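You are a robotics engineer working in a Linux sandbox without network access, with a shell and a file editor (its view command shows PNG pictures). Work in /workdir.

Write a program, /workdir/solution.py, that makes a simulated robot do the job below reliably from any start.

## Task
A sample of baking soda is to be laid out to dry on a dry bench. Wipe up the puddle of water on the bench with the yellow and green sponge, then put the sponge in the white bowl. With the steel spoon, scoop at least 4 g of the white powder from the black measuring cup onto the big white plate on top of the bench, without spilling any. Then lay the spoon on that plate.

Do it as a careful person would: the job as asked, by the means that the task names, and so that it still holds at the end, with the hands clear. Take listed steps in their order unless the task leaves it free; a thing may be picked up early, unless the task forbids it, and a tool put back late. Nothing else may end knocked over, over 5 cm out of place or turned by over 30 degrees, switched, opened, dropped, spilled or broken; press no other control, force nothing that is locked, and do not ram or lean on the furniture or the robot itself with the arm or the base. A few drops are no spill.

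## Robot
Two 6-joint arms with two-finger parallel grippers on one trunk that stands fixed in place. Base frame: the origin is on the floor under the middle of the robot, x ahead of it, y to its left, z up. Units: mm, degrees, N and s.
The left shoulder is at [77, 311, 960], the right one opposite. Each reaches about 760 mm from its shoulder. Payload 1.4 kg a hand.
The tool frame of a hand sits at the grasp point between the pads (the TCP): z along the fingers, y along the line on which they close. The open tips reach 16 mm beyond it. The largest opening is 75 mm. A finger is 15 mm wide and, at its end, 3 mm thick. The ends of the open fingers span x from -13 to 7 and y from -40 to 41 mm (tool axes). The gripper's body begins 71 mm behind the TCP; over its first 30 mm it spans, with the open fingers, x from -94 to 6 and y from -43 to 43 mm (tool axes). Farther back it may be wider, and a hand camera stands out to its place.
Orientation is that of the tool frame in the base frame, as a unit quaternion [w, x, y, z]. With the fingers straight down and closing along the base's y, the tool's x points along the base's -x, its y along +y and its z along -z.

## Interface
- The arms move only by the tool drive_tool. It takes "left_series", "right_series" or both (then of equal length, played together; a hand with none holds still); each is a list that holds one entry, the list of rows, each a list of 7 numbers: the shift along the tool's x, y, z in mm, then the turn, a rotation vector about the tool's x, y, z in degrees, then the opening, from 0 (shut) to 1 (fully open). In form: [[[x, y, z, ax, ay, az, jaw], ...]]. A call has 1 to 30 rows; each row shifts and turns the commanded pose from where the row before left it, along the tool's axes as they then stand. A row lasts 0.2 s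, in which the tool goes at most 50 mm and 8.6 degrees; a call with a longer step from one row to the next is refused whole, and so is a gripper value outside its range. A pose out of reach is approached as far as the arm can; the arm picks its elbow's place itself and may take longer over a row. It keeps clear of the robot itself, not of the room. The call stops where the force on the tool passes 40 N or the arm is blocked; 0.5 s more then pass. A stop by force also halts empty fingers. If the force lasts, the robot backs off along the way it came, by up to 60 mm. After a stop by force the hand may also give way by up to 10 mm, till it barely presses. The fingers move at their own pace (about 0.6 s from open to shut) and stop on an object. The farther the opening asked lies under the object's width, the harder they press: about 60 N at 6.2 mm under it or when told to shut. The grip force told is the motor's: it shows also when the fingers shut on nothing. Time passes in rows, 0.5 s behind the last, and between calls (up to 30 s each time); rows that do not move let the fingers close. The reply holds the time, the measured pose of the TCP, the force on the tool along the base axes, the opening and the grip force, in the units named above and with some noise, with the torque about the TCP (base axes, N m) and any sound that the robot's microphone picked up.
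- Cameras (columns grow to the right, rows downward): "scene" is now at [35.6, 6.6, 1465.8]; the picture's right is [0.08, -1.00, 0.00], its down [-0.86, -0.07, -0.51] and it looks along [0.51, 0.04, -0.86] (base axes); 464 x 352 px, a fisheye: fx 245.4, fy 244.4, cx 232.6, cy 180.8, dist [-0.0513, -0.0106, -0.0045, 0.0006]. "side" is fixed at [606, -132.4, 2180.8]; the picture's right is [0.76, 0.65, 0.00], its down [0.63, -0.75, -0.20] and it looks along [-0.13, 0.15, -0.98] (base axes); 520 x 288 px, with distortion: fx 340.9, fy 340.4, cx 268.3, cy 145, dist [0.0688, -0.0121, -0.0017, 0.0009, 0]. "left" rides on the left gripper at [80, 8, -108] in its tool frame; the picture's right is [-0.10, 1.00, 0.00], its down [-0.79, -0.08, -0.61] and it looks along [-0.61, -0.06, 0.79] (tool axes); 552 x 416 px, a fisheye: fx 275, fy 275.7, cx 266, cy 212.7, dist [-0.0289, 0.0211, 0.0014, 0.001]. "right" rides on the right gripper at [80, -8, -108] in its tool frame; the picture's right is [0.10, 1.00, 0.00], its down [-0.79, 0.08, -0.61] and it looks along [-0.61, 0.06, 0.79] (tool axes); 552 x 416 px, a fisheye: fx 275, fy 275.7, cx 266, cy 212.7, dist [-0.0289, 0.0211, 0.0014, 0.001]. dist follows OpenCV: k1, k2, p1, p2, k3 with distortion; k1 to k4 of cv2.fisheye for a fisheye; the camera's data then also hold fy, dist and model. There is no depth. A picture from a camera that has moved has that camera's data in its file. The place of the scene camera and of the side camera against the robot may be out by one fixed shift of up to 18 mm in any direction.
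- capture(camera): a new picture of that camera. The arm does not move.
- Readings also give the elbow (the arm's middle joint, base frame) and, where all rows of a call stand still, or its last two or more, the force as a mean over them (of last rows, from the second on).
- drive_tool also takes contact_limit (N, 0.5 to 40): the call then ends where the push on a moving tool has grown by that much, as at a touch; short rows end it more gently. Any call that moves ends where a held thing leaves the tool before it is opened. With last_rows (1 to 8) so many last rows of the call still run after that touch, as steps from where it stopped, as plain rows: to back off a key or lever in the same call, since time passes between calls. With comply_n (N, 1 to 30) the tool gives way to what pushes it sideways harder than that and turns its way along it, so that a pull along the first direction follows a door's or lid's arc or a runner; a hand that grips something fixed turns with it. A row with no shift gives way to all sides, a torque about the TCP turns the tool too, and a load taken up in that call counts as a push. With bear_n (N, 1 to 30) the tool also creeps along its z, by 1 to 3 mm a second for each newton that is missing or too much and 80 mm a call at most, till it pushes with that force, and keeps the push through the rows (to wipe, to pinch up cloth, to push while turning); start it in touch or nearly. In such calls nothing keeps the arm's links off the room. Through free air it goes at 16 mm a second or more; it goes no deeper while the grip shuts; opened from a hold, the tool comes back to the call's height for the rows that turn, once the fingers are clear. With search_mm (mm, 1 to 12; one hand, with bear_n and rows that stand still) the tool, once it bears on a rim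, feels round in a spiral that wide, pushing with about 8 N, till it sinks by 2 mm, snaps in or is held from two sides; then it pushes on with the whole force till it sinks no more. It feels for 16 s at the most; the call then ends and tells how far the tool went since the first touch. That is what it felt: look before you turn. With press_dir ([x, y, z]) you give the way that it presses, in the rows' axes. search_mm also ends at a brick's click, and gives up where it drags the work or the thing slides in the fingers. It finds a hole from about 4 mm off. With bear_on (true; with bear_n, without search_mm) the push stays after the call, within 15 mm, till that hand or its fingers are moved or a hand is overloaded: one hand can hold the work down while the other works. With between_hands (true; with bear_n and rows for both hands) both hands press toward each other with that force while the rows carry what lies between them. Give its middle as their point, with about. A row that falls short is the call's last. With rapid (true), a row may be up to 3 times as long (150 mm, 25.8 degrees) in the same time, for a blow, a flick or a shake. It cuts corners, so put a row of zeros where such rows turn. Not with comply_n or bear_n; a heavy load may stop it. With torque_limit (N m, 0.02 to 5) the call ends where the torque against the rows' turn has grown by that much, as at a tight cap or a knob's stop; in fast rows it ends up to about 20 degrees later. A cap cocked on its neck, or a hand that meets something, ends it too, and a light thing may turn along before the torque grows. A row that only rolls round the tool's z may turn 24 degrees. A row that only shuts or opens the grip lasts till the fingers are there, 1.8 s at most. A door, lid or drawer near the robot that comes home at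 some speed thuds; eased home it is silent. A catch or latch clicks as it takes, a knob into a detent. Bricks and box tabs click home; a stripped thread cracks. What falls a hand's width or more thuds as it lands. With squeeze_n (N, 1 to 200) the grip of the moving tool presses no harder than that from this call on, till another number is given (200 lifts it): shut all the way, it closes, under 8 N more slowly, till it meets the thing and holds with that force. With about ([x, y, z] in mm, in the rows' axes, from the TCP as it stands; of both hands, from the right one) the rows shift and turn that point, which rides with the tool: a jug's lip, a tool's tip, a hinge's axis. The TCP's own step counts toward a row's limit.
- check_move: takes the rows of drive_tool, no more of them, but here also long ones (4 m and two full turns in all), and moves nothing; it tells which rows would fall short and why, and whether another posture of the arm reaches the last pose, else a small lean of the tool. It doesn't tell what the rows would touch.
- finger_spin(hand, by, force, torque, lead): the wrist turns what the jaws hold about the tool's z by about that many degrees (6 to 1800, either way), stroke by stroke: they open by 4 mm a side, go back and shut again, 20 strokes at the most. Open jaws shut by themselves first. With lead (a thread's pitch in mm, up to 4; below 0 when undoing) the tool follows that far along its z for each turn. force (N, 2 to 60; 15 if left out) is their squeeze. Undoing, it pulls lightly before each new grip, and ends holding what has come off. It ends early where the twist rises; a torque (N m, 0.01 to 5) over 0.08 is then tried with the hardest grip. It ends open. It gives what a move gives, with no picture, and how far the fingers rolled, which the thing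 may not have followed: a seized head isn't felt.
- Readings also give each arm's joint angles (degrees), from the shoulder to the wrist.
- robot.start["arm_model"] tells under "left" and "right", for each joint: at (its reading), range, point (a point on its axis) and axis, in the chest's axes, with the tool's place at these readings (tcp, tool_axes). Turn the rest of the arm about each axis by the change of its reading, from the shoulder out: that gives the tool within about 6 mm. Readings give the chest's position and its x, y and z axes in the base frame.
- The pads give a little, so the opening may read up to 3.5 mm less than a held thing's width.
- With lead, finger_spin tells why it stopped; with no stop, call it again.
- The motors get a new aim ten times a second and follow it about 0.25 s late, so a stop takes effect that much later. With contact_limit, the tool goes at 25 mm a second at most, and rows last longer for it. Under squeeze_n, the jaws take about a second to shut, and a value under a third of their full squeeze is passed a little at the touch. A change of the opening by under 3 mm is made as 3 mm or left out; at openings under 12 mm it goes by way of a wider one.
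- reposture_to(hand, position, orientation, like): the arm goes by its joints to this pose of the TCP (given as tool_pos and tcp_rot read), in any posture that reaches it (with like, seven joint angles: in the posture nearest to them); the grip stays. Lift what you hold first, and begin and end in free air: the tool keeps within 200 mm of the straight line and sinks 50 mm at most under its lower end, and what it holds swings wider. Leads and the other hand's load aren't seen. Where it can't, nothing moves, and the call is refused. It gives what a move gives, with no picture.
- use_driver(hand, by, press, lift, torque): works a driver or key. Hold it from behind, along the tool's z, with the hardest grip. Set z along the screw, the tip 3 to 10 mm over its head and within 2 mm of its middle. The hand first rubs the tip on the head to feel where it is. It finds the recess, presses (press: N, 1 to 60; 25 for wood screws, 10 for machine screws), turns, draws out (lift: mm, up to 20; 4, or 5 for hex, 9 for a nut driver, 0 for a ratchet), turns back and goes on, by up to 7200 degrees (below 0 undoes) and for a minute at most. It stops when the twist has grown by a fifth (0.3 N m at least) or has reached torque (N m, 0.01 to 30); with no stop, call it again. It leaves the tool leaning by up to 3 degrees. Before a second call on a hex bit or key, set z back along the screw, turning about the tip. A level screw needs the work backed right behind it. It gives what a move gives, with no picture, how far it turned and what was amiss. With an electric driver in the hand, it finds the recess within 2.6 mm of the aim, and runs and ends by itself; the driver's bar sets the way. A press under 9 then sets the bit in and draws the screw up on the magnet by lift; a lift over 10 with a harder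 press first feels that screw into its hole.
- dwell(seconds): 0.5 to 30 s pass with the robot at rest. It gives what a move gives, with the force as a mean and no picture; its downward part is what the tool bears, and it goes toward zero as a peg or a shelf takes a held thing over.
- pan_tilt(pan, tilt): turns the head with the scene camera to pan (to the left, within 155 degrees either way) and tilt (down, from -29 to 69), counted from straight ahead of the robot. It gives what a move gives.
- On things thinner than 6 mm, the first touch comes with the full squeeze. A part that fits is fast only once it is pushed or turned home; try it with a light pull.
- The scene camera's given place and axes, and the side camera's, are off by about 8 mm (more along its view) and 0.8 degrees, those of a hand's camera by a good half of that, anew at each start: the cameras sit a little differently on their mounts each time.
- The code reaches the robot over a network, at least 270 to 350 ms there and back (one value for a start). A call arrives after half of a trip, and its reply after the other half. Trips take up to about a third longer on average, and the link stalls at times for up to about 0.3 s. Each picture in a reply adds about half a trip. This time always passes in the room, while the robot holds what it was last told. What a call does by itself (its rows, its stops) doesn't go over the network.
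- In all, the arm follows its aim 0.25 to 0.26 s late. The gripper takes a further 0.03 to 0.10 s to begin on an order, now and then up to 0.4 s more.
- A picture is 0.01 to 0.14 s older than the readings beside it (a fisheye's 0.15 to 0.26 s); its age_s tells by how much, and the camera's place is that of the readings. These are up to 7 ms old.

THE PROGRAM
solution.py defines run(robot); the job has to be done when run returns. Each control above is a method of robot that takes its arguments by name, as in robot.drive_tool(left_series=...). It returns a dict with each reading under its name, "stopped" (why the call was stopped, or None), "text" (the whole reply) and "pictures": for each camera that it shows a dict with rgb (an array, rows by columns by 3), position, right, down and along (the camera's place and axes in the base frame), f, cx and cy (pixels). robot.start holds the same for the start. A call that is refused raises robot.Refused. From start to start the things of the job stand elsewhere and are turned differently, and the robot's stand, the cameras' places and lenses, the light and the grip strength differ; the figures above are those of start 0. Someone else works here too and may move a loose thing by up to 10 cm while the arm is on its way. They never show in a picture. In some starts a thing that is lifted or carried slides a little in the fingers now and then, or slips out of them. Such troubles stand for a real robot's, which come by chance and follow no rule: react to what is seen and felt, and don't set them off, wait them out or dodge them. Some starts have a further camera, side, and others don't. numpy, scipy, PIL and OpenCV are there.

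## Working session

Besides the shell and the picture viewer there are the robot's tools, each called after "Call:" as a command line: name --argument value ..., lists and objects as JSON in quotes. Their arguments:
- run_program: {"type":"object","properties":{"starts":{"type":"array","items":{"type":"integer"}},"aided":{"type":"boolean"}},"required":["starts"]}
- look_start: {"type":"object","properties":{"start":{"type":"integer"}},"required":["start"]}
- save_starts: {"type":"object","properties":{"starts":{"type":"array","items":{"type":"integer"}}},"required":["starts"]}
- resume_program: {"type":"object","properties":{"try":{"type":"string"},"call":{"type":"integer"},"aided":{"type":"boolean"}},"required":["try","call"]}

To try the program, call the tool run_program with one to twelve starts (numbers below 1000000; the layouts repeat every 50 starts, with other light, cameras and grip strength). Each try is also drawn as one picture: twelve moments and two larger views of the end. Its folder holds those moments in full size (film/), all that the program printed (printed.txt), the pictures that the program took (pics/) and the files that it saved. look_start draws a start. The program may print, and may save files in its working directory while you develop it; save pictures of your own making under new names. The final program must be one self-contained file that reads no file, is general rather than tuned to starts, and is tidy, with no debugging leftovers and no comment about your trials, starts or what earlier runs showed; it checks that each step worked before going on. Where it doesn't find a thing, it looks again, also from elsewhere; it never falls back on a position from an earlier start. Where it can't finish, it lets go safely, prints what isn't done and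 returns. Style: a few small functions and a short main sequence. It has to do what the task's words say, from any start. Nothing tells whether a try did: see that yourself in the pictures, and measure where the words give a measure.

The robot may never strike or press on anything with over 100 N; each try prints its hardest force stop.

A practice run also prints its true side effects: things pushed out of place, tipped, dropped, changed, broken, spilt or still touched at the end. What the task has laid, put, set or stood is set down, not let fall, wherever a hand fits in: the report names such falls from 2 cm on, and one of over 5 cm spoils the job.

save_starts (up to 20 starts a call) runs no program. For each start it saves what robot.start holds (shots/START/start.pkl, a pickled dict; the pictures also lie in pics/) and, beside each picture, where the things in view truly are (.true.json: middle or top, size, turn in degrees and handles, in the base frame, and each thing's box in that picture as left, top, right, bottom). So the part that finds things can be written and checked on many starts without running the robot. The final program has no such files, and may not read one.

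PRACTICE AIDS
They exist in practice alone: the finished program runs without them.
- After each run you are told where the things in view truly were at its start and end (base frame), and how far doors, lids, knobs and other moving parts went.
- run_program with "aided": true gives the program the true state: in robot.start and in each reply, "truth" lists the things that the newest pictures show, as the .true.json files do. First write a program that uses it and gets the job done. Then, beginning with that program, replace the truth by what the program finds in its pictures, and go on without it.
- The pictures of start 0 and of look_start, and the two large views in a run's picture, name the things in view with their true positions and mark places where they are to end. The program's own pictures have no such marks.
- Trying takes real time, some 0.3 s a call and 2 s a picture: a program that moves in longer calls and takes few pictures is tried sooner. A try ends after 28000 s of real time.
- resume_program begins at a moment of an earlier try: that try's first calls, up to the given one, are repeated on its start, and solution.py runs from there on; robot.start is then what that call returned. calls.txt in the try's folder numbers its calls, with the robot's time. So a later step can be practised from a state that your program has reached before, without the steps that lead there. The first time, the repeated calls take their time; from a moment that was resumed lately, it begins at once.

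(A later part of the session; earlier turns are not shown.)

```bash
cd /workdir && cat parts/30_arm.py
```

```text
# ---------------------------------------------------------------- arms

# The room that the hand takes up, in the tool's frame: body, camera and wrist; and a tapering finger when shut.
HAND = np.vstack([block((-94, 6), (-43, 43), (-101, -71)), block((62, 98), (-26, 26), (-126, -90)),
                  block((-90, 0), (-45, 45), (-200, -120))])
FINGER = np.array([(x, 3 + back / 3, 16 - back) for back in range(0, 73, 8)
                   for x in np.linspace(-13 - 0.67 * back, 7, 4)])
# The bulky end of each tool, in its own frame.
BULKS = {"sponge": block((-48, 48), (-33, 33), (0, 31)), "spoon": ring(22, 6) * [1.6, 1, 1]}
OVERHEAD = BOWL_RIM + 20


class Arm:
    """An arm that learns from its camera how far its readings are off, and moves by true poses."""

    JOINTS = [0, 1, 3, 4, 5, 6]
    FRICTION = np.array([0.25, 0.58, 0.42, 0.22, 0.35, 0.33])  # how far each joint trails its aim
    LEAST_BEND = 27  # of the elbow: a straighter arm follows its aim badly
    # Expected size of each error: six joint zeros, the height, the seams' place, the camera's mount.
    SPREAD = np.array([1, 1, 1, 3, 3, 3, 8, 1000, 4, 4, 8, 0.5, 0.5, 0.5])

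    def __init__(self, robot, side):
        self.robot, self.side, self.reply = robot, side, robot.start
        self.outward = 1 if side == "left" else -1
        model = robot.start["arm_model"][side]
        chest = shift(*robot.start["chest position"])
        self.rest, self.limits, self.axes, points = (
            np.array(model[key], float)[self.JOINTS] for key in ("at", "range", "axis", "point"))
        self.points = apply(chest, points)
        self.rest_tool = chest @ frame(model["tcp"], model["tool_axes"])
        self.errors = np.zeros(len(self.SPREAD))
        self.view, self.sightings, self.open_views, self.tips = None, [], [], None
        self.aim, self.goal, self.lead, self.jaw = self.read_pose(), self.joints(), np.zeros(6), 1.0
        self.load, self.held = None, np.eye(4)  # held: the load's pose in the tool's frame
        self.load_width, self.askew = 0.0, False

    def read(self, name):
        return np.array(self.reply[f"{self.side}_{name}"], float)

    def joints(self):
        return self.read("joint angles")[self.JOINTS]

    def read_pose(self):
        return frame(self.read("tool_pos"), Rotation.from_quat(np.roll(self.read("tcp_rot"), -1)).as_matrix().T)

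    def bulk(self):
        """Points of the hand as it is now opened, in the tool's frame."""
        finger = FINGER + [0, self.read("finger_gap") / 2, 0]
        return np.vstack([HAND, finger, finger * [1, -1, 1]])

    def links(self, joints):
        """How each link has moved from its place at the start."""
        links = [np.eye(4)]
        for point, axis, angle in zip(self.points, self.axes, joints - self.rest):
            move = turn(*axis * angle)
            move[:3, 3] = point - move[:3, :3] @ point
            links.append(links[-1] @ move)
        return np.array(links[1:])

    def tool_at(self, joints):
        return self.links(joints)[-1] @ self.rest_tool

    def correction(self, joints, errors):
        """Takes a read pose at these joint readings to the true pose."""
        return shift(z=errors[6]) @ self.links(joints + errors[:6])[-1] @ np.linalg.inv(self.links(joints)[-1])

    def pose(self):
        return self.correction(self.joints(), self.errors) @ self.read_pose()

    def bearing(self, pose):
        """The heading from the shoulder to a place."""
        return heading_of(pose[:2, 3] - self.points[0, :2])

    def solve(self, pose, margin=1.5):
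        """Joint readings that put the tool truly at a pose; None if it is out of reach."""
        roll = (self.bearing(pose) - heading_of(pose[:2, 1]) - 90) % 360 - 180
        joints = np.array([self.bearing(pose), 40, 100, 60, 90, np.clip(roll, -110, 110)])
        joints[[0, 5]] *= -self.outward
        low, high = (self.limits + [margin, -margin]).T
        low[2] += self.LEAST_BEND
        high[3] -= 2 * max(self.errors[3], 0)  # a wrist that is bent more than it reads stops short of its range
        before = np.inf
        for _ in range(40):
            links = self.links(joints + self.errors[:6])
            tool = shift(z=self.errors[6]) @ links[-1] @ self.rest_tool
            twist = cv2.Rodrigues(pose[:3, :3] @ tool[:3, :3].T)[0].ravel()
            miss = np.r_[pose[:3, 3] - tool[:3, 3], 200 * twist]
            if np.linalg.norm(miss) < 0.1:
                return joints
            if abs(np.linalg.norm(miss) / before - 1) < 0.03:
                break
            before = np.linalg.norm(miss)
            axes = np.einsum("nij,nj->ni", links[:, :3, :3], self.axes)
            points = np.einsum("nij,nj->ni", links[:, :3, :3], self.points) + links[:, :3, 3]
            slope = np.c_[np.cross(axes, tool[:3, 3] - points), 200 * axes]
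            change = np.degrees(np.linalg.solve(slope @ slope.T + 50 * np.eye(6), slope @ miss))
            joints = np.clip(joints + change * min(1, 25 / abs(change).max()), low, high)
        return None

    def leaned(self, pose, angle, pivot):
        """A tool pose swung about a place so that the fingers point farther away from the shoulder."""
        about = shift(*pivot[:3, 3]) @ turn(z=self.bearing(pivot))
        return about @ turn(y=-angle) @ np.linalg.inv(about) @ pose

    def within_reach(self, pose, pivot=None):
        """A tool pose, leaned no more than the arm needs to reach it."""
        for angle in range(0, 66, 5):
            leaned = self.leaned(pose, angle, pose if pivot is None else pivot)
            if self.solve(leaned, margin=2) is not None:
                return leaned
        raise Trouble(f"the {self.side} arm cannot reach {pose[:3, 3].round()}")

    def raised(self, pose, height=OVERHEAD):
        """A tool pose within reach, lifted till nothing of the hand or its load is under a height."""
        load = [apply(self.held, part) for part in (BULKS[self.load], THINGS[self.load][0])] if self.load else []
        for _ in range(2):
            lowest = apply(pose, np.vstack([self.bulk(), *load]))[:, 2].min()
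            pose = self.within_reach(shift(z=max(height - lowest, 0)) @ pose)
        return pose

    def camera_pose(self, joints, given, errors):
        return self.correction(joints, errors) @ given @ shift(*errors[8:11]) @ turn(*errors[11:])

    def misfit(self, errors):
        misses = [errors / self.SPREAD]
        for joints, given, seen in self.sightings:
            camera = self.camera_pose(joints, given, errors)
            gap = camera[:3, 3] - seen[:3, 3]
            across = (gap[0] + errors[7] + PLANK / 2) % PLANK - PLANK / 2
            misses += [[across / 0.7, gap[2] / 0.7], step_between(camera, seen)[3:] / 0.2]
        if self.tips is not None:
            mount, rays = self.tips
            tips = apply(np.linalg.inv(mount @ shift(*errors[8:11]) @ turn(*errors[11:])), OPEN_TIPS)
            misses.append(np.cross(tips, rays).ravel() / 0.4)
        return np.concatenate(misses)

    def look(self, hide_load=True):
        """A picture with its true camera pose; each one also improves the arm's calibration."""
        view = self.view = View(self.robot.capture(camera=self.side)["pictures"][self.side])
        joints, given = self.joints(), view.pose
        if self.read("finger_gap") > 74 and len(self.open_views) < 5:
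            self.open_views.append(view)
            rays = fingertip_rays(self.open_views, self.read_pose())
            if rays is not None:
                self.tips = np.linalg.inv(self.read_pose()) @ given, rays
        view.pose = self.camera_pose(joints, given, self.errors)
        seen = pose_from_seams(view)
        if seen is not None:
            if not self.sightings:
                self.errors[7] = seen[0, 3] - given[0, 3]
            self.sightings = self.sightings[:6] + self.sightings[6:][-8:] + [(joints, given, seen)]
            self.errors = least_squares(self.misfit, self.errors, loss="soft_l1", f_scale=2,
                                        x_scale=np.minimum(self.SPREAD, 8), max_nfev=12).x
            view.pose = self.camera_pose(joints, given, self.errors)
        view.hide_fingers(self.pose(), self.read("finger_gap"))
        if self.load and hide_load:
            view.hide(apply(self.pose() @ self.held, BULKS[self.load]))
        return view

    def drive(self, aims, **options):
        """Sends one row for each aim, which is a pose as the arm reads it."""
        rows = [[*map(float, step_between(a, b)), self.jaw] for a, b in zip([self.aim, *aims], aims)]
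        self.reply, self.aim = self.robot.drive_tool(**{f"{self.side}_series": [rows]}, **options), aims[-1]
        stopped, gap = self.reply["stopped"] or "", self.read("finger_gap")
        if stopped:
            self.aim, self.goal = self.read_pose(), self.joints()
        if self.load and (gap < 0.8 or "left the tool" in stopped):
            lost, self.load = self.load, None
            raise Hitch(f"the {lost} slipped out of the fingers")
        if self.load and gap < 0.45 * self.load_width and not self.askew:
            self.askew = True
            raise Hitch(f"the {self.load} twisted in the fingers")
        if stopped:
            raise Hitch(f"the {self.side} arm was held up")

    def settle(self, **options):
        """Holds still till the arm has stopped swinging and the fingers rest."""
        for _ in range(6):
            joints, gap = self.joints(), self.read("finger_gap")
            self.drive([self.aim] * 3, **options)
            if abs(self.joints() - joints).max() < 0.35 and abs(self.read("finger_gap") - gap) < 1:
                break

    def follow(self, poses, speed=34.0):
        """Moves through true poses at up to speed mm a row; each call eases in and out."""
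        knots = [self.goal] + [self.solve(pose, margin=0.5) for pose in poses]
        if any(joints is None for joints in knots):
            raise Trouble(f"the {self.side} arm cannot reach {poses[-1][:3, 3].round()}")
        fine = np.vstack([np.linspace(a, b, 8, endpoint=False) for a, b in zip(knots, knots[1:])] + [knots[-1]])
        tools = [self.tool_at(joints) for joints in fine]
        shifts, turns = np.linalg.norm(np.reshape([*map(step_between, tools, tools[1:])], (-1, 2, 3)), axis=-1).T
        way = np.r_[0, np.cumsum(np.max([shifts, 6 * turns, 11 * abs(np.diff(fine[:, 2]))], 0) + 1e-6)]
        calls = int(way[-1] / speed / 25) + 1
        rows = np.arange(int(way[-1] / speed / calls) + 5) + 1
        pace = np.r_[0, np.cumsum(np.tile(np.minimum(rows, rows[::-1]).clip(max=5), calls))]
        path = np.transpose([np.interp(pace / pace[-1] * way[-1], way, column) for column in fine.T])
        for part in np.split(path[1:], calls):
            aims = []
            for joints in part:
                self.lead = np.clip(self.lead + 3 * (joints - self.goal), -self.FRICTION, self.FRICTION)
                self.goal = joints
                aims.append(self.tool_at(joints + self.lead))
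            self.drive(aims)
        self.settle()
        miss = self.goal - self.joints()
        if abs(miss).max() < 2:  # the next rows make up for a part of what the arm has sagged
            self.aim = self.tool_at(self.goal + self.lead - 0.4 * miss)

    def travel(self, goal, height=OVERHEAD, speed=34.0):
        """Rises above the things on the bench, moves over and comes down to a pose."""
        start = self.pose()
        if distance(start, goal) < 25 and abs(step_between(start, goal)[3:]).max() < 25:
            return self.follow([goal], speed)
        ends = [self.solve(self.raised(pose, height)) for pose in (start, goal)]
        way = [self.correction(joints, self.errors) @ self.tool_at(joints) for joints in np.linspace(*ends, 5)]
        self.follow([self.raised(pose, height) for pose in way] + [goal], speed)

    def grip(self, opening, squeeze=200):
        """Sets the opening and gives the one that the fingers come to."""
        self.jaw = opening / 75
        self.settle(squeeze_n=squeeze)
        return float(self.read("finger_gap"))
```

```bash
cd /workdir && cat parts/40_job.py
```

```text
# ---------------------------------------------------------------- the job

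# The room that things take up, as upright cylinders: place along the thing's x, radius and top.
CYLINDERS = {"plate": [(0, PLATE_RADIUS, PLATE_RIM)], "bowl": [(0, BOWL_RADIUS, BOWL_RIM)],
             "cup": [(0, CUP_RADIUS, CUP_RIM), (52, 12, CUP_RIM), (70, 12, CUP_RIM), (86, 12, CUP_RIM)]}
# How each tool is gripped: opening on the way down, squeeze in N, and the least and most it then measures.
GRIPS = {"sponge": (75, 9, 25, 68), "spoon": (30, 200, 3.5, 16)}
# How high the TCP is over the bench when the shut fingertips bear on a tool that lies there.
PRESSING = {"sponge": 38, "spoon": 13}
SPOON_TIP = shift(31.3, 0, 14)
# Ways of the spoon's tip: out from the shoulder, ahead of the thing's middle, above the bench, and its pitch.
SCOOPING = np.array([(0, 55, 100, 0), (0, 12, 74, 30), (0, 8, 52, 48), (0, 3, 30, 59), (0, 5, 12, 57), (0, 15, 8, 49),
                     (0, 26, 8, 43), (0, 29, 17, 35), (0, 30, 32, 25), (0, 29, 46, 17), (0, 28, 60, 10),
                     (0, 26, 78, 2), (0, 24, 112, -6)])
TIPPING = np.array([(-20, 10, 112, -6), (-5, 0, 64, 10), (8, 0, 40, 27), (15, 0, 28, 44), (15, 0, 25, 58),
                    (15, 0, 24, 71), (15, 0, 24, 83)])
BESIDE_HEAP = [(-95, 60, 100, 0)]
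LAYING = [(-42, 66, 80, 9), (-42, 66, 16, 9)]
LEAST_GRAMS = 4.0


def footprint(thing, place):
    return apply(place, THINGS[thing][0] * [1, 1, 0])


def grasps(arm, thing, place, room):
    """Tool poses that grasp a thing, each with how little it is liked; with room, the pads may swing it round."""
    if thing == "sponge":
        for lean, tilt, flip in product((0, 7, 14, 21, 28), (-28, -14, 0, 14), (0, 180)):
            yield 2 * lean + tilt / 2, arm.leaned(place @ hand(0, 0, 26, flip, tilt), lean, place @ shift(z=26))
    else:
        for tilt, twist in product((30, 20, 10, 0, -10, -25), range(-25, 26, 5)):
            if abs(twist) < room / 2:
                yield abs(twist) * 3 + abs(tilt - 26), place @ hand(-80, 0, 17 + tilt / 15, twist, tilt)


def sponge_at(arm, place):
    """The tool pose that holds the sponge flat on a place, with the camera toward that place's x."""
    return place @ hand(0, 0, 26, 0, np.degrees(np.arcsin(arm.held[0, 2])))


def spoon_at(arm, tip, lean=0):
    """The tool pose that puts the tip of the held spoon at a pose."""
    return arm.leaned(tip @ np.linalg.inv(arm.held @ SPOON_TIP), lean, tip)


class Job:
    """The two arms, the places where things were last seen, and the steps of the job."""

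    def __init__(self, robot):
        self.robot, self.places = robot, {}
        self.puddle, self.scoops = None, 0
        self.arms = [Arm(robot, "left"), Arm(robot, "right")]
        self.to_do = [self.wipe_up_the_puddle, self.put_the_sponge_in_the_bowl,
                      self.spoon_powder_onto_the_plate, self.lay_the_spoon_on_the_plate]

    # ------------------------------------------------------------ looking

    def park(self, arm):
        arm.travel(arm.within_reach(hand(250, 1.42 * arm.points[0, 1], BENCH + 200, 180)))

    def survey(self, things, pan=0):
        """Notes roughly where the head's camera sees things, with the hands out of its way."""
        for arm in self.arms:
            if not arm.load:
                self.park(arm)
        self.robot.pan_tilt(pan=pan, tilt=55)
        view = View(self.robot.capture(camera="scene")["pictures"]["scene"])
        for thing in things:
            if thing == "puddle":
                wet = find_puddle(view, shift(400), 450)
                score, pose = (0, None) if wet is None else (1, shift(*wet.mean(0)))
            else:
                score, pose = search(view, thing, (350, 0), 480)
            if score > 0.15:
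                self.places[thing] = pose

    def leads(self, arm, thing):
        """Places to look for a thing: where it was, where the head sees it now, then all over the bench."""
        for pan in (None, 0, 25 * arm.outward):
            if pan is not None:
                self.survey([thing], float(pan))
            place = self.places.pop(thing, None)
            if place is not None and distance(place, shift(*arm.points[0])) < 760:
                yield place
        for y, x in product(arm.points[0, 1] * np.array([0.9, 0.3, 1.4, -0.2]), (340, 520)):
            yield shift(x, y, BENCH)

    def spot(self, view, thing, near):
        """Finds a thing in a picture, without taking the plate's well for the bowl."""
        place = find(view, thing, near)
        if thing == "bowl" and place is not None and "plate" in self.places:
            return place if distance(place, self.places["plate"]) > 100 else None
        return place

    def look(self, arm):
        """A picture from a hand; crockery that it shows to have been moved is noted at its new place."""
        view = arm.look()
        for thing in [thing for thing in CYLINDERS if thing in self.places]:
            if distance(self.places[thing], view.pose) < 330:
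                place = self.spot(view, thing, self.places[thing])
                if place is not None and distance(place, self.places[thing]) > 20:
                    self.places[thing] = place
        return view

    def look_at(self, arm, place, away=130):
        """A picture from above a place, past the fingers and what they hold."""
        place = shift(*place[:2, 3], BENCH + 20) @ turn(z=arm.bearing(place))
        if arm.load == "spoon":
            above = spoon_at(arm, place @ turn(z=-95 * arm.outward) @ shift(30, 0, 90))
        else:
            above = place @ hand(*((-15, 180 * arm.outward) if arm.load else (0, 0)), away, 180)
        arm.travel(arm.raised(arm.within_reach(above, place)), speed=14 if arm.load == "spoon" else 34)
        return self.look(arm)

    def locate(self, arm, thing):
        """Finds a thing with an arm's own camera, so that the arm's errors cancel out."""
        for place in self.leads(arm, thing):
            for _ in range(3):
                before, view = place, self.look_at(arm, place, 240 if thing == "plate" else 140)
                if thing == "puddle":
                    self.puddle = find_puddle(view, place, 200)
                    place = None if self.puddle is None else shift(*self.puddle.mean(0))
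                else:
                    place = self.spot(view, thing, place)
                if place is None:
                    break
                if distance(place, before) < 45:
                    self.places[thing] = place
                    return
        raise Trouble(f"the {thing} is nowhere to be seen")

    def approach(self, arm, thing, plan, slack, **travel):
        """Goes to the first pose of a plan and looks; plans anew till the thing is where it was expected."""
        path = plan()
        for _ in range(6):
            arm.travel(path[0], **travel)
            before = self.places[thing]
            place = self.spot(self.look(arm), thing, before)
            if place is None:
                self.locate(arm, thing)
                arm.travel(plan()[0], **travel)
            else:
                self.places[thing] = place
            path = plan()
            if distance(self.places[thing], before) < slack:
                if abs(step_between(arm.pose(), path[0])[3:]).max() > 25:
                    arm.travel(path[0], **travel)
                return path
        raise Trouble(f"the {thing} does not stay in one place")

    # ------------------------------------------------------------ planning

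    def clearance(self, points, apart_from=None):
        """How near points come to the crockery."""
        gaps = [np.inf]
        for thing in CYLINDERS.keys() & self.places.keys() - {apart_from}:
            for along, radius, top in CYLINDERS[thing]:
                across = np.linalg.norm(points[:, :2] - apply(self.places[thing], [along, 0, 0])[:2], axis=1)
                gaps.append(np.hypot(np.maximum(across - radius, 0), np.maximum(points[:, 2] - top, 0)).min())
        return min(gaps)

    def strain(self, arm, pose, inside=None):
        """Zero for a tool pose with room to spare, more for a tight one, infinite for one that cannot be."""
        room = self.clearance(apply(pose, arm.bulk()), inside)
        return max(14 - room, 0) ** 2 / 3 if room > 2 and arm.solve(pose, margin=3) is not None else np.inf

    def plan_grasp(self, arm, thing):
        """The pose above a thing and the pose that grasps it."""
        place = self.places[thing]
        room = self.clearance(footprint(thing, place))
        options = [(cost + self.strain(arm, grasp), grasp) for cost, grasp in grasps(arm, thing, place, room)]
        cost, grasp = min(options, key=lambda option: option[0], default=(np.inf, None))
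        if cost == np.inf or room < 3:
            raise Cramped(f"the {thing} lay where it could not be grasped")
        return arm.within_reach(shift(z=48) @ grasp), grasp

    def plan_bowl(self, arm):
        bowl = self.places["bowl"]
        seat = shift(*bowl[:2, 3], BENCH + 27) @ turn(z=arm.bearing(bowl) + 180)
        goal = arm.within_reach(sponge_at(arm, seat), shift(z=15) @ seat)
        return arm.raised(goal, OVERHEAD + 5), goal

    def plan_spoon(self, arm, thing, way):
        """Tool poses that take the spoon's tip along a way over a round thing.

        The spoon's heading and lean are free: they are chosen for reach and room, and to change little."""
        place = shift(*self.places[thing][:3, 3]) @ turn(z=arm.bearing(self.places[thing]))
        options = np.array(list(product(range(52, 141, 7), range(0, 31, 5))))
        changes = ((options[:, None] - options) ** 2).sum(-1) / (5 if thing == "cup" else 40)
        costs, paths = abs(options[:, 0] - 85) / 10, [[]] * len(options)
        for out, ahead, height, pitch in way:
            tip = shift(ahead, 0, height) @ turn(y=pitch)
            poses = [spoon_at(arm, place @ shift(out) @ turn(z=-heading * arm.outward) @ tip, lean)
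                     for heading, lean in options]
            paths = [paths[before] + [pose] for before, pose in zip((costs + changes).argmin(1), poses)]
            costs = (costs + changes).min(1) + options[:, 1] ** 2 / (10 if pitch < 15 else 40)
            costs += [self.strain(arm, pose, "plate" if thing == "plate" else None) for pose in poses]
        if costs.min() == np.inf:
            raise Trouble(f"the {arm.side} arm has no way to take the spoon to the {thing}")
        return paths[costs.argmin()]

    # ------------------------------------------------------------ handling

    def draw_clear(self, arm, tool):
        """Drags a tool away from the crockery and onto bare wood, under the shut fingertips."""
        place = self.places[tool]
        view = self.look_at(arm, place)

        def worth(way):
            outline = footprint(tool, way @ place)
            return min(self.clearance(outline), 40) + 60 * view.sample(outline[None], view.wood * view.clear).mean()

        way = max((shift(*45 * unit(angle)) for angle in range(0, 360, 20)), key=worth)
        arm.grip(0)
        presses = [arm.within_reach(hand(*place[:2, 3], BENCH + PRESSING[tool], arm.bearing(place) + twist))
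                   for twist in (180, 150, 210, 120, 240, 90, 270)]
        press = min(presses, key=lambda pose: self.strain(arm, pose))
        arm.travel(arm.within_reach(shift(z=30) @ press))
        for step in (shift(), way, shift(z=30) @ way):
            arm.follow([arm.within_reach(step @ press)], 6)
        self.places[tool] = way @ place

    def pick_up(self, arm, tool):
        opening, squeeze, least, most = GRIPS[tool]
        self.locate(arm, tool)
        arm.grip(opening)
        try:
            above, grasp = self.approach(arm, tool, lambda: self.plan_grasp(arm, tool), 6)
        except Cramped:
            self.draw_clear(arm, tool)
            raise
        arm.follow([arm.within_reach(shift(z=22) @ grasp), grasp], 12)
        width = arm.grip(0, squeeze)
        if not least < width < most:
            self.let_go(arm, opening)
            raise Hitch(f"the fingers missed the {tool}")
        grasp = np.linalg.inv(self.places[tool]) @ arm.pose()  # the pads have squared the tool up
        grasp = hand(grasp[0, 3], 0, grasp[2, 3], 180 * (grasp[0, 0] < 0), np.degrees(np.arcsin(grasp[2, 0])))
        arm.load, arm.load_width, arm.held, arm.askew = tool, width, np.linalg.inv(grasp), False
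        arm.follow([above], 12)

    def let_go(self, arm, opening):
        arm.load = None
        arm.grip(opening)
        arm.follow([arm.within_reach(shift(z=65) @ arm.pose())], 15)

    def put_back(self, arm):
        pose = arm.within_reach(self.places[arm.load] @ np.linalg.inv(arm.held))
        arm.travel(arm.within_reach(shift(z=40) @ pose), speed=14)
        arm.follow([pose], 8)
        self.let_go(arm, GRIPS[arm.load][0])

    def sight_spoon(self, arm):
        """Measures how the spoon sits in the fingers, which shows only against bare wood."""
        cup, front = self.places["cup"], self.places["spoon"][0, 3]
        spots = [shift(*cup[:2, 3] + 135 * unit(angle), BENCH + 100) for angle in range(0, 360, 20)]

        def unfitness(tip):
            ground = apply(tip, block((-100, 60), (0, 0), (-100, -100)))
            return (abs(tip[0, 3] - front - 30) / 8 + max(front - ground[:, 0].min(), 0)
                    - min(self.clearance(ground), 45))

        tips = sorted((spot @ turn(z=arm.bearing(spot) - 85 * arm.outward) for spot in spots), key=unfitness)
        poses = [min((spoon_at(arm, tip, lean) for lean in (0, 10, 20)), key=lambda pose: self.strain(arm, pose))
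                 for tip in tips]
        fits = [(arm.held, 0.0)]
        for pose in [pose for pose in poses if self.strain(arm, pose) < np.inf][:5]:
            arm.travel(pose, CUP_RIM + 20)
            fits.append(spoon_in_hand(arm.look(hide_load=False), arm.pose(), arm.held))
            if fits[-1][1] > 0.83:
                break
        held, share = max(fits, key=lambda fit: fit[1])
        roll, stick_out = np.degrees(np.arcsin(held[1, 2])), -np.linalg.inv(held)[0, 3]
        arm.askew = share < 0.7 or abs(roll) > 8 or stick_out < 66
        if arm.askew:
            raise Hitch("the spoon did not sit right in the fingers")
        arm.held = held

    def is_dry(self, arm):
        points, wet = wetness(self.look_at(arm, self.places["puddle"], 110), self.places["puddle"], 130)
        wet = wet[np.all((points >= self.puddle.min(0) - 10) & (points <= self.puddle.max(0) + 10), -1)]
        return np.isnan(wet).mean() < 0.3 and np.mean(wet > 0.045) < 0.02

    def is_put_away(self, arm, tool):
        if tool == "sponge":
            return sponge_in_bowl(self.look_at(arm, self.places["bowl"]), self.places["bowl"])
        return spoon_on_plate(self.look_at(arm, self.places["plate"], 170), self.places["plate"])

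    # ------------------------------------------------------------ steps

    def wipe_up_the_puddle(self, arm):
        """Strokes along the planks, over the puddle and a little beyond, till the bench looks dry."""
        low, high = self.puddle.min(0), self.puddle.max(0)
        lanes = np.linspace(low[0] + 24, max(high[0] - 24, low[0] + 25), int((high[0] - low[0]) / 50) + 1)
        self.look_at(arm, self.places["puddle"], 110)
        for depth in (5, 6, 7, 8):
            path = []
            for number, x in enumerate([*lanes, *lanes[::-1]]):
                places = [shift(x, y, BENCH - depth) @ turn(z=180) for y in np.arange(low[1] - 25, high[1] + 35, 10)]
                places = [place for place in places if self.clearance(apply(place, BULKS["sponge"])) > 10]
                path += [sponge_at(arm, place) for place in (places if number % 2 else places[::-1])]
            if not path:
                break
            arm.travel(shift(z=25) @ path[0])
            arm.follow(path, 12)
            arm.follow([shift(z=30) @ path[-1]], 12)
            if self.is_dry(arm):
                return True
        return False

    def put_the_sponge_in_the_bowl(self, arm):
        arm.follow(self.approach(arm, "bowl", lambda: self.plan_bowl(arm), 10), 10)
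        self.let_go(arm, 70)

    def spoon_powder_onto_the_plate(self, arm):
        """Scoops and tips till the heap on the plate is well over the least amount."""
        for beside in (0, 28, -28, 0)[self.scoops:]:
            self.sight_spoon(arm)
            path = self.approach(arm, "cup", lambda: self.plan_spoon(arm, "cup", SCOOPING), 5, height=CUP_RIM + 20)
            arm.follow(path[1:], 8)
            path = self.approach(arm, "plate", lambda: self.plan_spoon(arm, "plate", TIPPING + [0, beside, 0, 0]), 20,
                                 height=CUP_RIM + 20, speed=12)
            arm.follow(path[1:], 10)
            self.scoops += 1
            arm.follow(path[-2::-1], 20)
            self.approach(arm, "plate", lambda: self.plan_spoon(arm, "plate", BESIDE_HEAP), 20, height=CUP_RIM + 20)
            grams = powder_grams(arm.view, self.places["plate"])
            print(f"About {grams:.0f} g of powder are on the plate.")
            if grams > 2 * LEAST_GRAMS:
                return True
        return False

    def lay_the_spoon_on_the_plate(self, arm):
        path = self.approach(arm, "plate", lambda: self.plan_spoon(arm, "plate", LAYING), 10, height=PLATE_RIM + 15)
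        arm.follow(path, 8)
        self.let_go(arm, 26)

    def choose_arms(self):
        """A first look round; gives the arm on the sponge's side of the bench, then the other."""
        for arm in self.arms:
            arm.look()
        self.survey([*THINGS, "puddle"])
        sides = {"sponge": 1, "bowl": 1, "puddle": 1, "plate": 0, "spoon": -1, "cup": -1}
        return self.arms[::1 if sum(sides[thing] * place[1, 3] for thing, place in self.places.items()) >= 0 else -1]

    def use(self, arm, tool, things):
        """Does the next two steps, working with a tool and putting it away; takes it up again if it is lost."""
        work, put_away = self.to_do[:2]
        used = False
        for _ in range(8):
            try:
                while things:
                    self.locate(arm, things[0])
                    things = things[1:]
                if arm.load and arm.askew:
                    self.put_back(arm)
                if not arm.load:
                    if used and self.is_put_away(arm, tool):
                        self.to_do.remove(put_away)
                        break
                    self.pick_up(arm, tool)
                if not used and work(arm):
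                    self.to_do.remove(work)
                used = True
                put_away(arm)
            except Hitch as hitch:
                print(f"Trying again, as {hitch}.")
        if work in self.to_do or put_away in self.to_do:
            raise Trouble(f"the work with the {tool} has not come out right")
        self.park(arm)

    def give_up(self):
        """Puts a held tool back where it was found and takes the hands away."""
        for arm in self.arms:
            with suppress(Trouble, self.robot.Refused):
                if arm.load:
                    self.put_back(arm)
                self.park(arm)


def run(robot):
    job = Job(robot)
    try:
        wiper, scooper = job.choose_arms()
        job.use(wiper, "sponge", ["plate", "bowl", "puddle"])
        job.use(scooper, "spoon", ["plate", "cup"])
        print("The job is done.")
    except (Trouble, robot.Refused) as trouble:
        print(f"Stopping, as {trouble}.")
        for step in job.to_do:
            print("Not done:", step.__name__.replace("_", " "))
        job.give_up()
```

```bash
cd /workdir && cat dev/burn.py dev/reg.py dev/short.sh dev/dbg.py dev/main.py dev/lib.py; diff /tmp/f0.py parts/20_find.py; diff dev/parts_038/20_find.py /tmp/f0.py; ls runs | tail -15
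```

```text
exec(open('/workdir/dev/lib.py').read())
import re
_fit=fit_outline; _search=search; _L={}
def fit_outline(*a,**k):
    r=_fit(*a,**k); _L['fit']=r; return r
def search(*a,**k):
    r=_search(*a,**k); _L['search']=r; return r
def burnt(run,level):
    V=views(run); rng=np.random.default_rng(0)
    if not level: return V
    L=[dict(l) for l in V.L]
    for side in ('left','right'):
        S=[l for l in L if l['side']==side]
        g=min(np.arange(1,3,.04),key=lambda g:abs(np.median([np.minimum(l['rgb'][60:-60:4,80:-80:4]*g,255).mean() for l in S])-level))
        if g>1.02:
            for l in S: l['rgb']=np.clip(np.minimum(cv2.GaussianBlur(l['rgb'].astype(np.float32),(0,0),.5)*g,255)+rng.normal(0,2.5,l['rgb'].shape)*(l['rgb']>3),0,255).astype(np.uint8)
    return Views(L)
RUNS=[os.path.basename(r) for a in '038_start151 038_start156 038_start157 038_start158 038_start161 038_start167 038_start171 035_start45 035_start12 035_start49 033_start141 036_start42 038_start169'.split() for r in glob.glob('/workdir/runs/'+a)]
if __name__=='__main__':
    S={}; bad=[]
    for run in RUNS:
        V=burnt(run,int(sys.argv[2])); log=open(f'/workdir/runs/{run}/log.txt').read()
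        for t,k,x,y,sc,sh,ok in re.findall(r'find (\w+) view (\d+) \[\s*(\S+)\s+(\S+).*\] (\S+) (\S+) (\w+)',log):
            if t not in sys.argv[1] or ok!='OK': continue
            r=find(V[int(k)],t,shift(float(x),float(y),800)); n=_L['search'][0],_L['fit'][1]
            d=None if r is None else round(np.hypot(r[0,3]-float(x),r[1,3]-float(y)),1)
            S.setdefault(t,[]).append((*n,99 if d is None else d))
            if r is None or d>4: bad.append(f'{run[9:]}:{t[:3]}{k}:{n[0]:.2f}/{n[1]:.2f}/{d}')
        if 'hand' in sys.argv[1]:
            for k,sh,dl in re.findall(r'inhand view (\d+) (\S+) \[(.*)\]',log):
                if float(sh)<.83: continue
                v=V[int(k)]; h,s=spoon_in_hand(v,v.tool,v.held); e=step_between(v.held@SPOON_TIP,h@SPOON_TIP)-np.array(dl.split(),float)
                S.setdefault('hand',[]).append((abs(e[3]),s,np.linalg.norm(e[:3])))
                if s<.83 or np.linalg.norm(e[:3])>5: bad.append(f'{run[9:]}:hand{k}:{s:.2f}/{np.linalg.norm(e[:3]):.0f}/r{e[3]:.0f}')
    np.set_printoptions(precision=2); print(*bad)
    for t in S: print(t,len(S[t]),*np.percentile(S[t],[0,10,50,90],axis=0).T)
exec(open('/workdir/dev/lib.py').read())
import re
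_fit=fit_outline; _search=search; _L={}
def fit_outline(*a,**k):
    r=_fit(*a,**k); _L['fit']=r; return r
def search(*a,**k):
    r=_search(*a,**k); _L['search']=r; return r
S={}
for run in sorted(os.path.basename(r) for a in sys.argv[2:] for r in glob.glob('/workdir/runs/'+a+'*')):
    if not os.path.exists(f'/workdir/runs/{run}/log.txt') or run=='027_start112': continue
    V=views(run); log=open(f'/workdir/runs/{run}/log.txt').read()
    for t,k,x,y,sc,sh,ok in re.findall(r'find (\w+) view (\d+) \[\s*(\S+)\s+(\S+).*\] (\S+) (\S+) (\w+)',log):
        if t not in sys.argv[1]: continue
        r=find(V[int(k)],t,shift(float(x),float(y),800)); n=_L['search'][0],_L['fit'][1]
        d=None if r is None else round(np.hypot(r[0,3]-float(x),r[1,3]-float(y)),1)
        if r is not None: S.setdefault(t,[]).append((*n,d))
        if (r is not None)!=(ok=='OK') or (r is not None and (d>2.5 or n[0]<.35 or n[1]<.7)): print(run,t,k,'old',sc,sh,ok,'new',np.round(n[0],2),np.round(n[1],2),d)
np.set_printoptions(precision=2)
for t in S: print(t,len(S[t]),*np.percentile(S[t],[0,10,50,100],axis=0).T)
#!/bin/sh
# usage: short.sh run from-pattern
sed -n "/$2/,/${3:-ZZZ}/p" /workdir/runs/$1/log.txt | grep -v 'also.*NONE' | sed 's/spoon_powder_onto_the_plate/scoop/; s/put_the_sponge_in_the_bowl/bowl/; s/lay_the_spoon_on_the_plate/lay/; s/wipe_up_the_puddle/wipe/; s/  */ /g' | cut -c1-130


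# ---- development only
import pickle as _pk, time as _tm
np.set_printoptions(precision=1, suppress=True, linewidth=170)
LOG=[]
_look=Arm.look; _SEEN=[None]; _pfs=pose_from_seams
def pose_from_seams(v):
    _SEEN[0]=_pfs(v); return _SEEN[0]
def _look2(self,**k):
    t=_tm.process_time(); v=_look(self,**k); v.seen=_SEEN[0]
    LOG.append(dict(side=self.side,rgb=v.rgb.astype(np.uint8),pose=v.pose,tool=self.pose(),seen=v.seen,t=self.reply['time_s'],focus=v.focus,centre=v.centre,radii=v.radii,gap=self.read('finger_gap'),held=self.held,load=self.load,errors=self.errors.copy(),hide=k.get('hide_load',True)))
    if VLOOK or v.seen is None:
        if v.seen is None: print('  look',len(LOG)-1,self.side,'no seams')
        else:
            g=v.pose[:3,3]-v.seen[:3,3]; print('  look',len(LOG)-1,self.side,'res',np.array([(g[0]+self.errors[7]+PLANK/2)%PLANK-PLANK/2,g[2]]),step_between(v.pose,v.seen)[3:],'err',self.errors,self.tips is not None,round(_tm.process_time()-t,1))
    return v
Arm.look=_look2
VERB=True; VLOOK=False
def dump(): _pk.dump(LOG,open('log.pkl','wb'))
def show(a,msg=''):
    p=a.pose(); print(msg,'t',a.reply['time_s'],'pos',p[:3,3],'lag',a.read_pose()[:3,3]-a.aim[:3,3],step_between(a.aim,a.read_pose())[3:],'F',a.read('force'),'gap',a.read('finger_gap'),a.read('gripper_force'),a.reply['stopped'])
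def tru(robot,name):
    for t in (robot.start.get('truth') or []):
        if name in t['name']: return t
def go(a,p,msg='',**k):
    a.follow([p],**k); print(msg,'miss',a.pose()[:3,3]-p[:3,3],step_between(p,a.pose())[3:],a.reply['stopped'] or '')
def ph(p): return np.r_[p[:3,3],heading_of(p[:3,0])] if p is not None else None
import os as _os, json as _js
class Rec:
    """Logs calls; replays the first calls of an earlier try when /workdir/resume.json exists."""
    def __init__(s,robot,old=None,n=0):
        s.robot=robot; s.Refused=getattr(robot,'Refused',Exception); s.old=[]; s.n=0; s.off={}
        if old is None and _os.path.exists('/workdir/resume.json'):
            old,n=_js.load(open('/workdir/resume.json'))
        if old:
            s.old=_pk.load(open(f'/workdir/runs/{old}/calls.pkl','rb'))[:n+1]
        s.log=[s.old[0] if s.old else ('start',{},s.pack(robot.start))]; s.start=s.unpack(s.log[0][2])
    def pack(s,r):
        r=dict(r); r['pictures']={c:{**p,'rgb':cv2.imencode('.png',p['rgb'])[1]} for c,p in r.get('pictures',{}).items()}; return r
    def unpack(s,r):
        r=dict(r); r['pictures']={c:{**p,'rgb':cv2.imdecode(p['rgb'],1)} for c,p in r['pictures'].items()}; return r
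    def __getattr__(s,name):
        def call(**k):
            s.n+=1
            if s.n<len(s.old):
                assert s.old[s.n][0]==name,(s.n,name,s.old[s.n][0]); s.track(k,*s.old[s.n][1:]); s.log.append(s.old[s.n]); return s.unpack(s.old[s.n][2])
            if s.robot is None: raise EOFError(f'end of record at call {s.n}')
            for key in list(s.off):
                if key in k:
                    row=k[key][0][0]; row[:6]=map(float,step_between(np.eye(4),s.off.pop(key)@shift(*row[:3])@turn(*row[3:6])))
            r=getattr(s.robot,name)(**k); s.log.append((name,k,s.pack(r))); return r
        return call
    def track(s,new,old,r):
        for key in [key for key in new if key.endswith('_series')]:
            A=np.eye(4); B=np.eye(4)
            for row in old[key][0]: A=A@shift(*row[:3])@turn(*row[3:6])
            for row in new[key][0]: B=B@shift(*row[:3])@turn(*row[3:6])
            s.off[key]=np.eye(4) if r['stopped'] else np.linalg.inv(A)@s.off.get(key,np.eye(4))@B
    def save(s): _pk.dump(s.log,open('calls.pkl','wb'))
def recorded(f):
    def run(robot):
        global ROB
        ROB=robot if isinstance(robot,Rec) else Rec(robot)
        try: f(ROB)
        finally:
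            if ROB.robot is not None: ROB.save(); dump()
    return run
run=recorded(run)
import builtins as _b, sys as _sys
_LOGF=[]
def print(*a):
    if ROB.robot is None: return _b.print(*a)
    with open('log.txt','a') as f: _b.print(*a,file=f)
    if str(a[0])[:1].isupper() or 'again' in str(a[0]): _b.print(*a)
_follow=Arm.follow
def _f(s,poses,speed=34.0):
    import traceback
    try: return _follow(s,poses,speed)
    finally:
        if VERB:
            p=s.pose(); print(f"[{ROB.n}] {s.reply['time_s']:.0f}s",'/'.join(f.name for f in traceback.extract_stack()[:-1] if f.name in dir(Job) and f.name!='use')[-40:],s.side[0],p[:3,3].round(),'miss',(p[:3,3]-poses[-1][:3,3]).round(),'F',s.read('force').round(),'gap',s.read('finger_gap'),s.reply['stopped'] or '')
Arm.follow=_f
_fit=fit_outline; _search=search; _L={}
def fit_outline(*a,**k):
    r=_fit(*a,**k); _L['fit']=r; _L['best']=max(_L.get('best',0),r[1]); return r
def search(*a,**k):
    r=_search(*a,**k); _L['search']=r; return r
_find=find
def find(view,thing,near,*a):
    r=_find(view,thing,near,*a); print('   find' if _sys._getframe(2).f_code.co_name!='look' else '      also',thing,'view',len(LOG)-1,ph(_L['fit'][0]),round(float(_L['search'][0]),2),round(float(_L['fit'][1]),2),'OK' if r is not None else 'NONE'); return r
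_sih=spoon_in_hand
def spoon_in_hand(*a):
    _L['best']=0; r=_sih(*a); print('   inhand view',len(LOG)-1,round(float(_L['best']),2),step_between(a[2]@SPOON_TIP,r[0]@SPOON_TIP),'along',round(np.linalg.inv(r[0])[0,3])); return r
_dry=Job.is_dry
def _d(s,arm):
    r=_dry(s,arm); points,wet=wetness(arm.view,s.places['puddle'],130); wet=wet[np.all((points>=s.puddle.min(0)-10)&(points<=s.puddle.max(0)+10),-1)]
    print('   dry?',r,round(np.isnan(wet).mean(),2),np.nanpercentile(wet,[50,90,98,100])*100); return r
Job.is_dry=_d
_sib=sponge_in_bowl
def sponge_in_bowl(view,bowl):
    print('   green view',len(LOG)-1,round(float((view.sample(grid(bowl[:2,3],48,BOWL_RIM-10,2.0),view.tones["green"]+view.tones["yellow"])>0.4).mean()),2)); return _sib(view,bowl)
_drive=Arm.drive
def _dr(s,aims,**k):
    try: return _drive(s,aims,**k)
    finally:
        if s.reply['stopped']: print('   STOP',ROB.n,s.reply['stopped'][:70],s.pose()[:3,3].round())
Arm.drive=_dr
import sys,pickle,json,glob,os; sys.path.insert(0,'/workdir/dev')
for f in sorted(glob.glob('/workdir/parts/[0-4]*.py')): exec(compile(open(f).read(),f,'exec'))
from gtv import truth
np.set_printoptions(precision=1,suppress=True,linewidth=170)
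def start(i): return pickle.load(open(f'/workdir/shots/{i}/start.pkl','rb'))
def tile(ims,n,path='/workdir/out/a.png'):
    H=max(i.shape[0] for i in ims);W=max(i.shape[1] for i in ims); rows=(len(ims)+n-1)//n
    M=np.zeros((rows*H,n*W,3),np.uint8)
    for k,im in enumerate(ims):
        if im.ndim==2: im=np.dstack([im]*3)
        M[k//n*H:k//n*H+im.shape[0],k%n*W:k%n*W+im.shape[1]]=np.clip(im,0,255)
    cv2.imwrite(path,M[...,::-1])
def label(im,s):
    im=np.ascontiguousarray(np.clip(im,0,255).astype(np.uint8)); cv2.putText(im,str(s),(4,14),0,0.5,(255,0,0),1); return im
def up(im): return np.ascontiguousarray(im.swapaxes(0,1)[::-1,::-1])   # plan: x up, y left
class Fake:
    def __init__(s,i): s.start=start(i)
def layout(i):
    T=truth(i); o={}
    t=T.get('spoon'); o['spoon']=None if t is None else shift(*t['centre'][:2],800)@turn(z=t['yaw'])@shift(63)
    t=T.get('measuring cup'); o['cup']=None if t is None else shift(*t['centre'][:2],800)@turn(z=t['yaw'])@shift(-29.5)
    for k,n in (('plate','dinner plate'),('bowl','used cereal bowl'),('sponge','sponge')):
        t=T.get(n); o[k]=None if t is None else shift(*t['centre'][:2],800)@turn(z=t.get('yaw',0) or 0)
    return o
def replay(run,quiet=True):
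    """Re-runs a try's own program on its record; gives its namespace (LOG holds the views)."""
    import io,contextlib
    ns={}; exec(compile(open(f'/workdir/runs/{run}/solution.py').read(),f'/workdir/runs/{run}/solution.py','exec'),ns)
    with contextlib.redirect_stdout(io.StringIO() if quiet else sys.stdout):
        try: ns['run'](ns['Rec'](None,run,10**6))
        except Exception as e: print('replay ended:',repr(e),file=sys.stderr)
    return ns
def views(run):
    f=f'/workdir/out/views_{run}.pkl'
    if not os.path.exists(f):
        p=f'/workdir/runs/{run}/log.pkl'
        L=pickle.load(open(p,'rb')) if os.path.exists(p) else replay(run)['LOG']
        pickle.dump(L,open(f,'wb'))
    return Views(pickle.load(open(f,'rb')))
class Views:
    def __init__(s,L): s.L=L
    def __len__(s): return len(s.L)
    def __getitem__(s,k):
        d=s.L[k]
        v=View(dict(rgb=d['rgb'],position=d['pose'][:3,3],right=d['pose'][:3,0],down=d['pose'][:3,1],along=d['pose'][:3,2],f=d['focus'][0],fy=d['focus'][1],cx=d['centre'][0],cy=d['centre'][1],dist=[0,0,0,0]))
        v.radii=d['radii']; v.tool=d['tool']; v.gap=d['gap']; v.side=d['side']; v.t=d['t']; v.seen=d['seen']
        if v.tool is not None: v.hide_fingers(v.tool,v.gap)
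        v.held=d.get('held')
        if d.get('load') and d['hide']: v.hide(apply(v.tool@v.held,BULKS[d['load']]))
        return v
def draw(v,pts,sc=2,im=None,col=(255,0,0)):
    if im is None: im=cv2.resize(v.rgb.astype(np.uint8),None,fx=sc,fy=sc,interpolation=cv2.INTER_CUBIC)
    for p in v.pixels(pts).reshape(-1,2): cv2.circle(im,tuple(((p+.5)*sc-.5).round().astype(int).tolist()),1,col,-1)
    return im
45,46c45,46
<     glare = burnt * ramp(cv2.blur(burnt, (101, 101)), 0.2, 0.4)
<     return {"steel": cv2.morphologyEx(pale * (1 - glare), cv2.MORPH_CLOSE, np.ones((1, 1))), "warmth": red - blue, "light": green, "burnt": burnt,
---
>     glare = burnt * ramp(cv2.blur(burnt * blank, (101, 101)), 0.15, 0.3)
>     return {"steel": cv2.morphologyEx(pale * (1 - glare), cv2.MORPH_CLOSE, np.ones((5, 5))), "warmth": red - blue, "light": green, "burnt": burnt,
28c28
<                         [31.3, 0, 14]]), "pale", range(0, 360, 4)),
---
>                         [31.3, 0, 14]]), "steel", range(0, 360, 4)),
40,43c40,46
<     logs = np.log(cv2.GaussianBlur(view.rgb, (0, 0), 0.6) + 6)
<     red, green, blue = (logs - np.median(logs[view.wood], 0)).transpose(2, 0, 1)
<     pale = ramp(blue - red, 0.08, 0.34)
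<     return {"pale": pale, "warmth": red - blue, "light": green,
---
>     rgb = cv2.GaussianBlur(view.rgb, (0, 0), 0.6)
>     logs, burnt = np.log(rgb + 6), ramp(rgb[..., 0], 244, 251)
>     red, green, blue = (logs - np.median(logs[view.wood & (burnt < 1)], 0)).transpose(2, 0, 1)
>     blank = np.maximum(ramp(blue - green, 0.06, 0.18) * (rgb[..., 1] < 250), ramp(rgb[..., 2], 235, 251))
>     pale = ramp(blue - red, 0.08, 0.34) * (1 - burnt) + blank * burnt
>     glare = burnt * ramp(cv2.blur(burnt, (101, 101)), 0.2, 0.4)
>     return {"steel": cv2.morphologyEx(pale * (1 - glare), cv2.MORPH_CLOSE, np.ones((1, 1))), "warmth": red - blue, "light": green, "burnt": burnt,
037_start2
037_start35
037_start9
038_start151
038_start153
038_start156
038_start157
038_start158
038_start160
038_start161
038_start167
038_start168
038_start169
038_start171
038_start172
```

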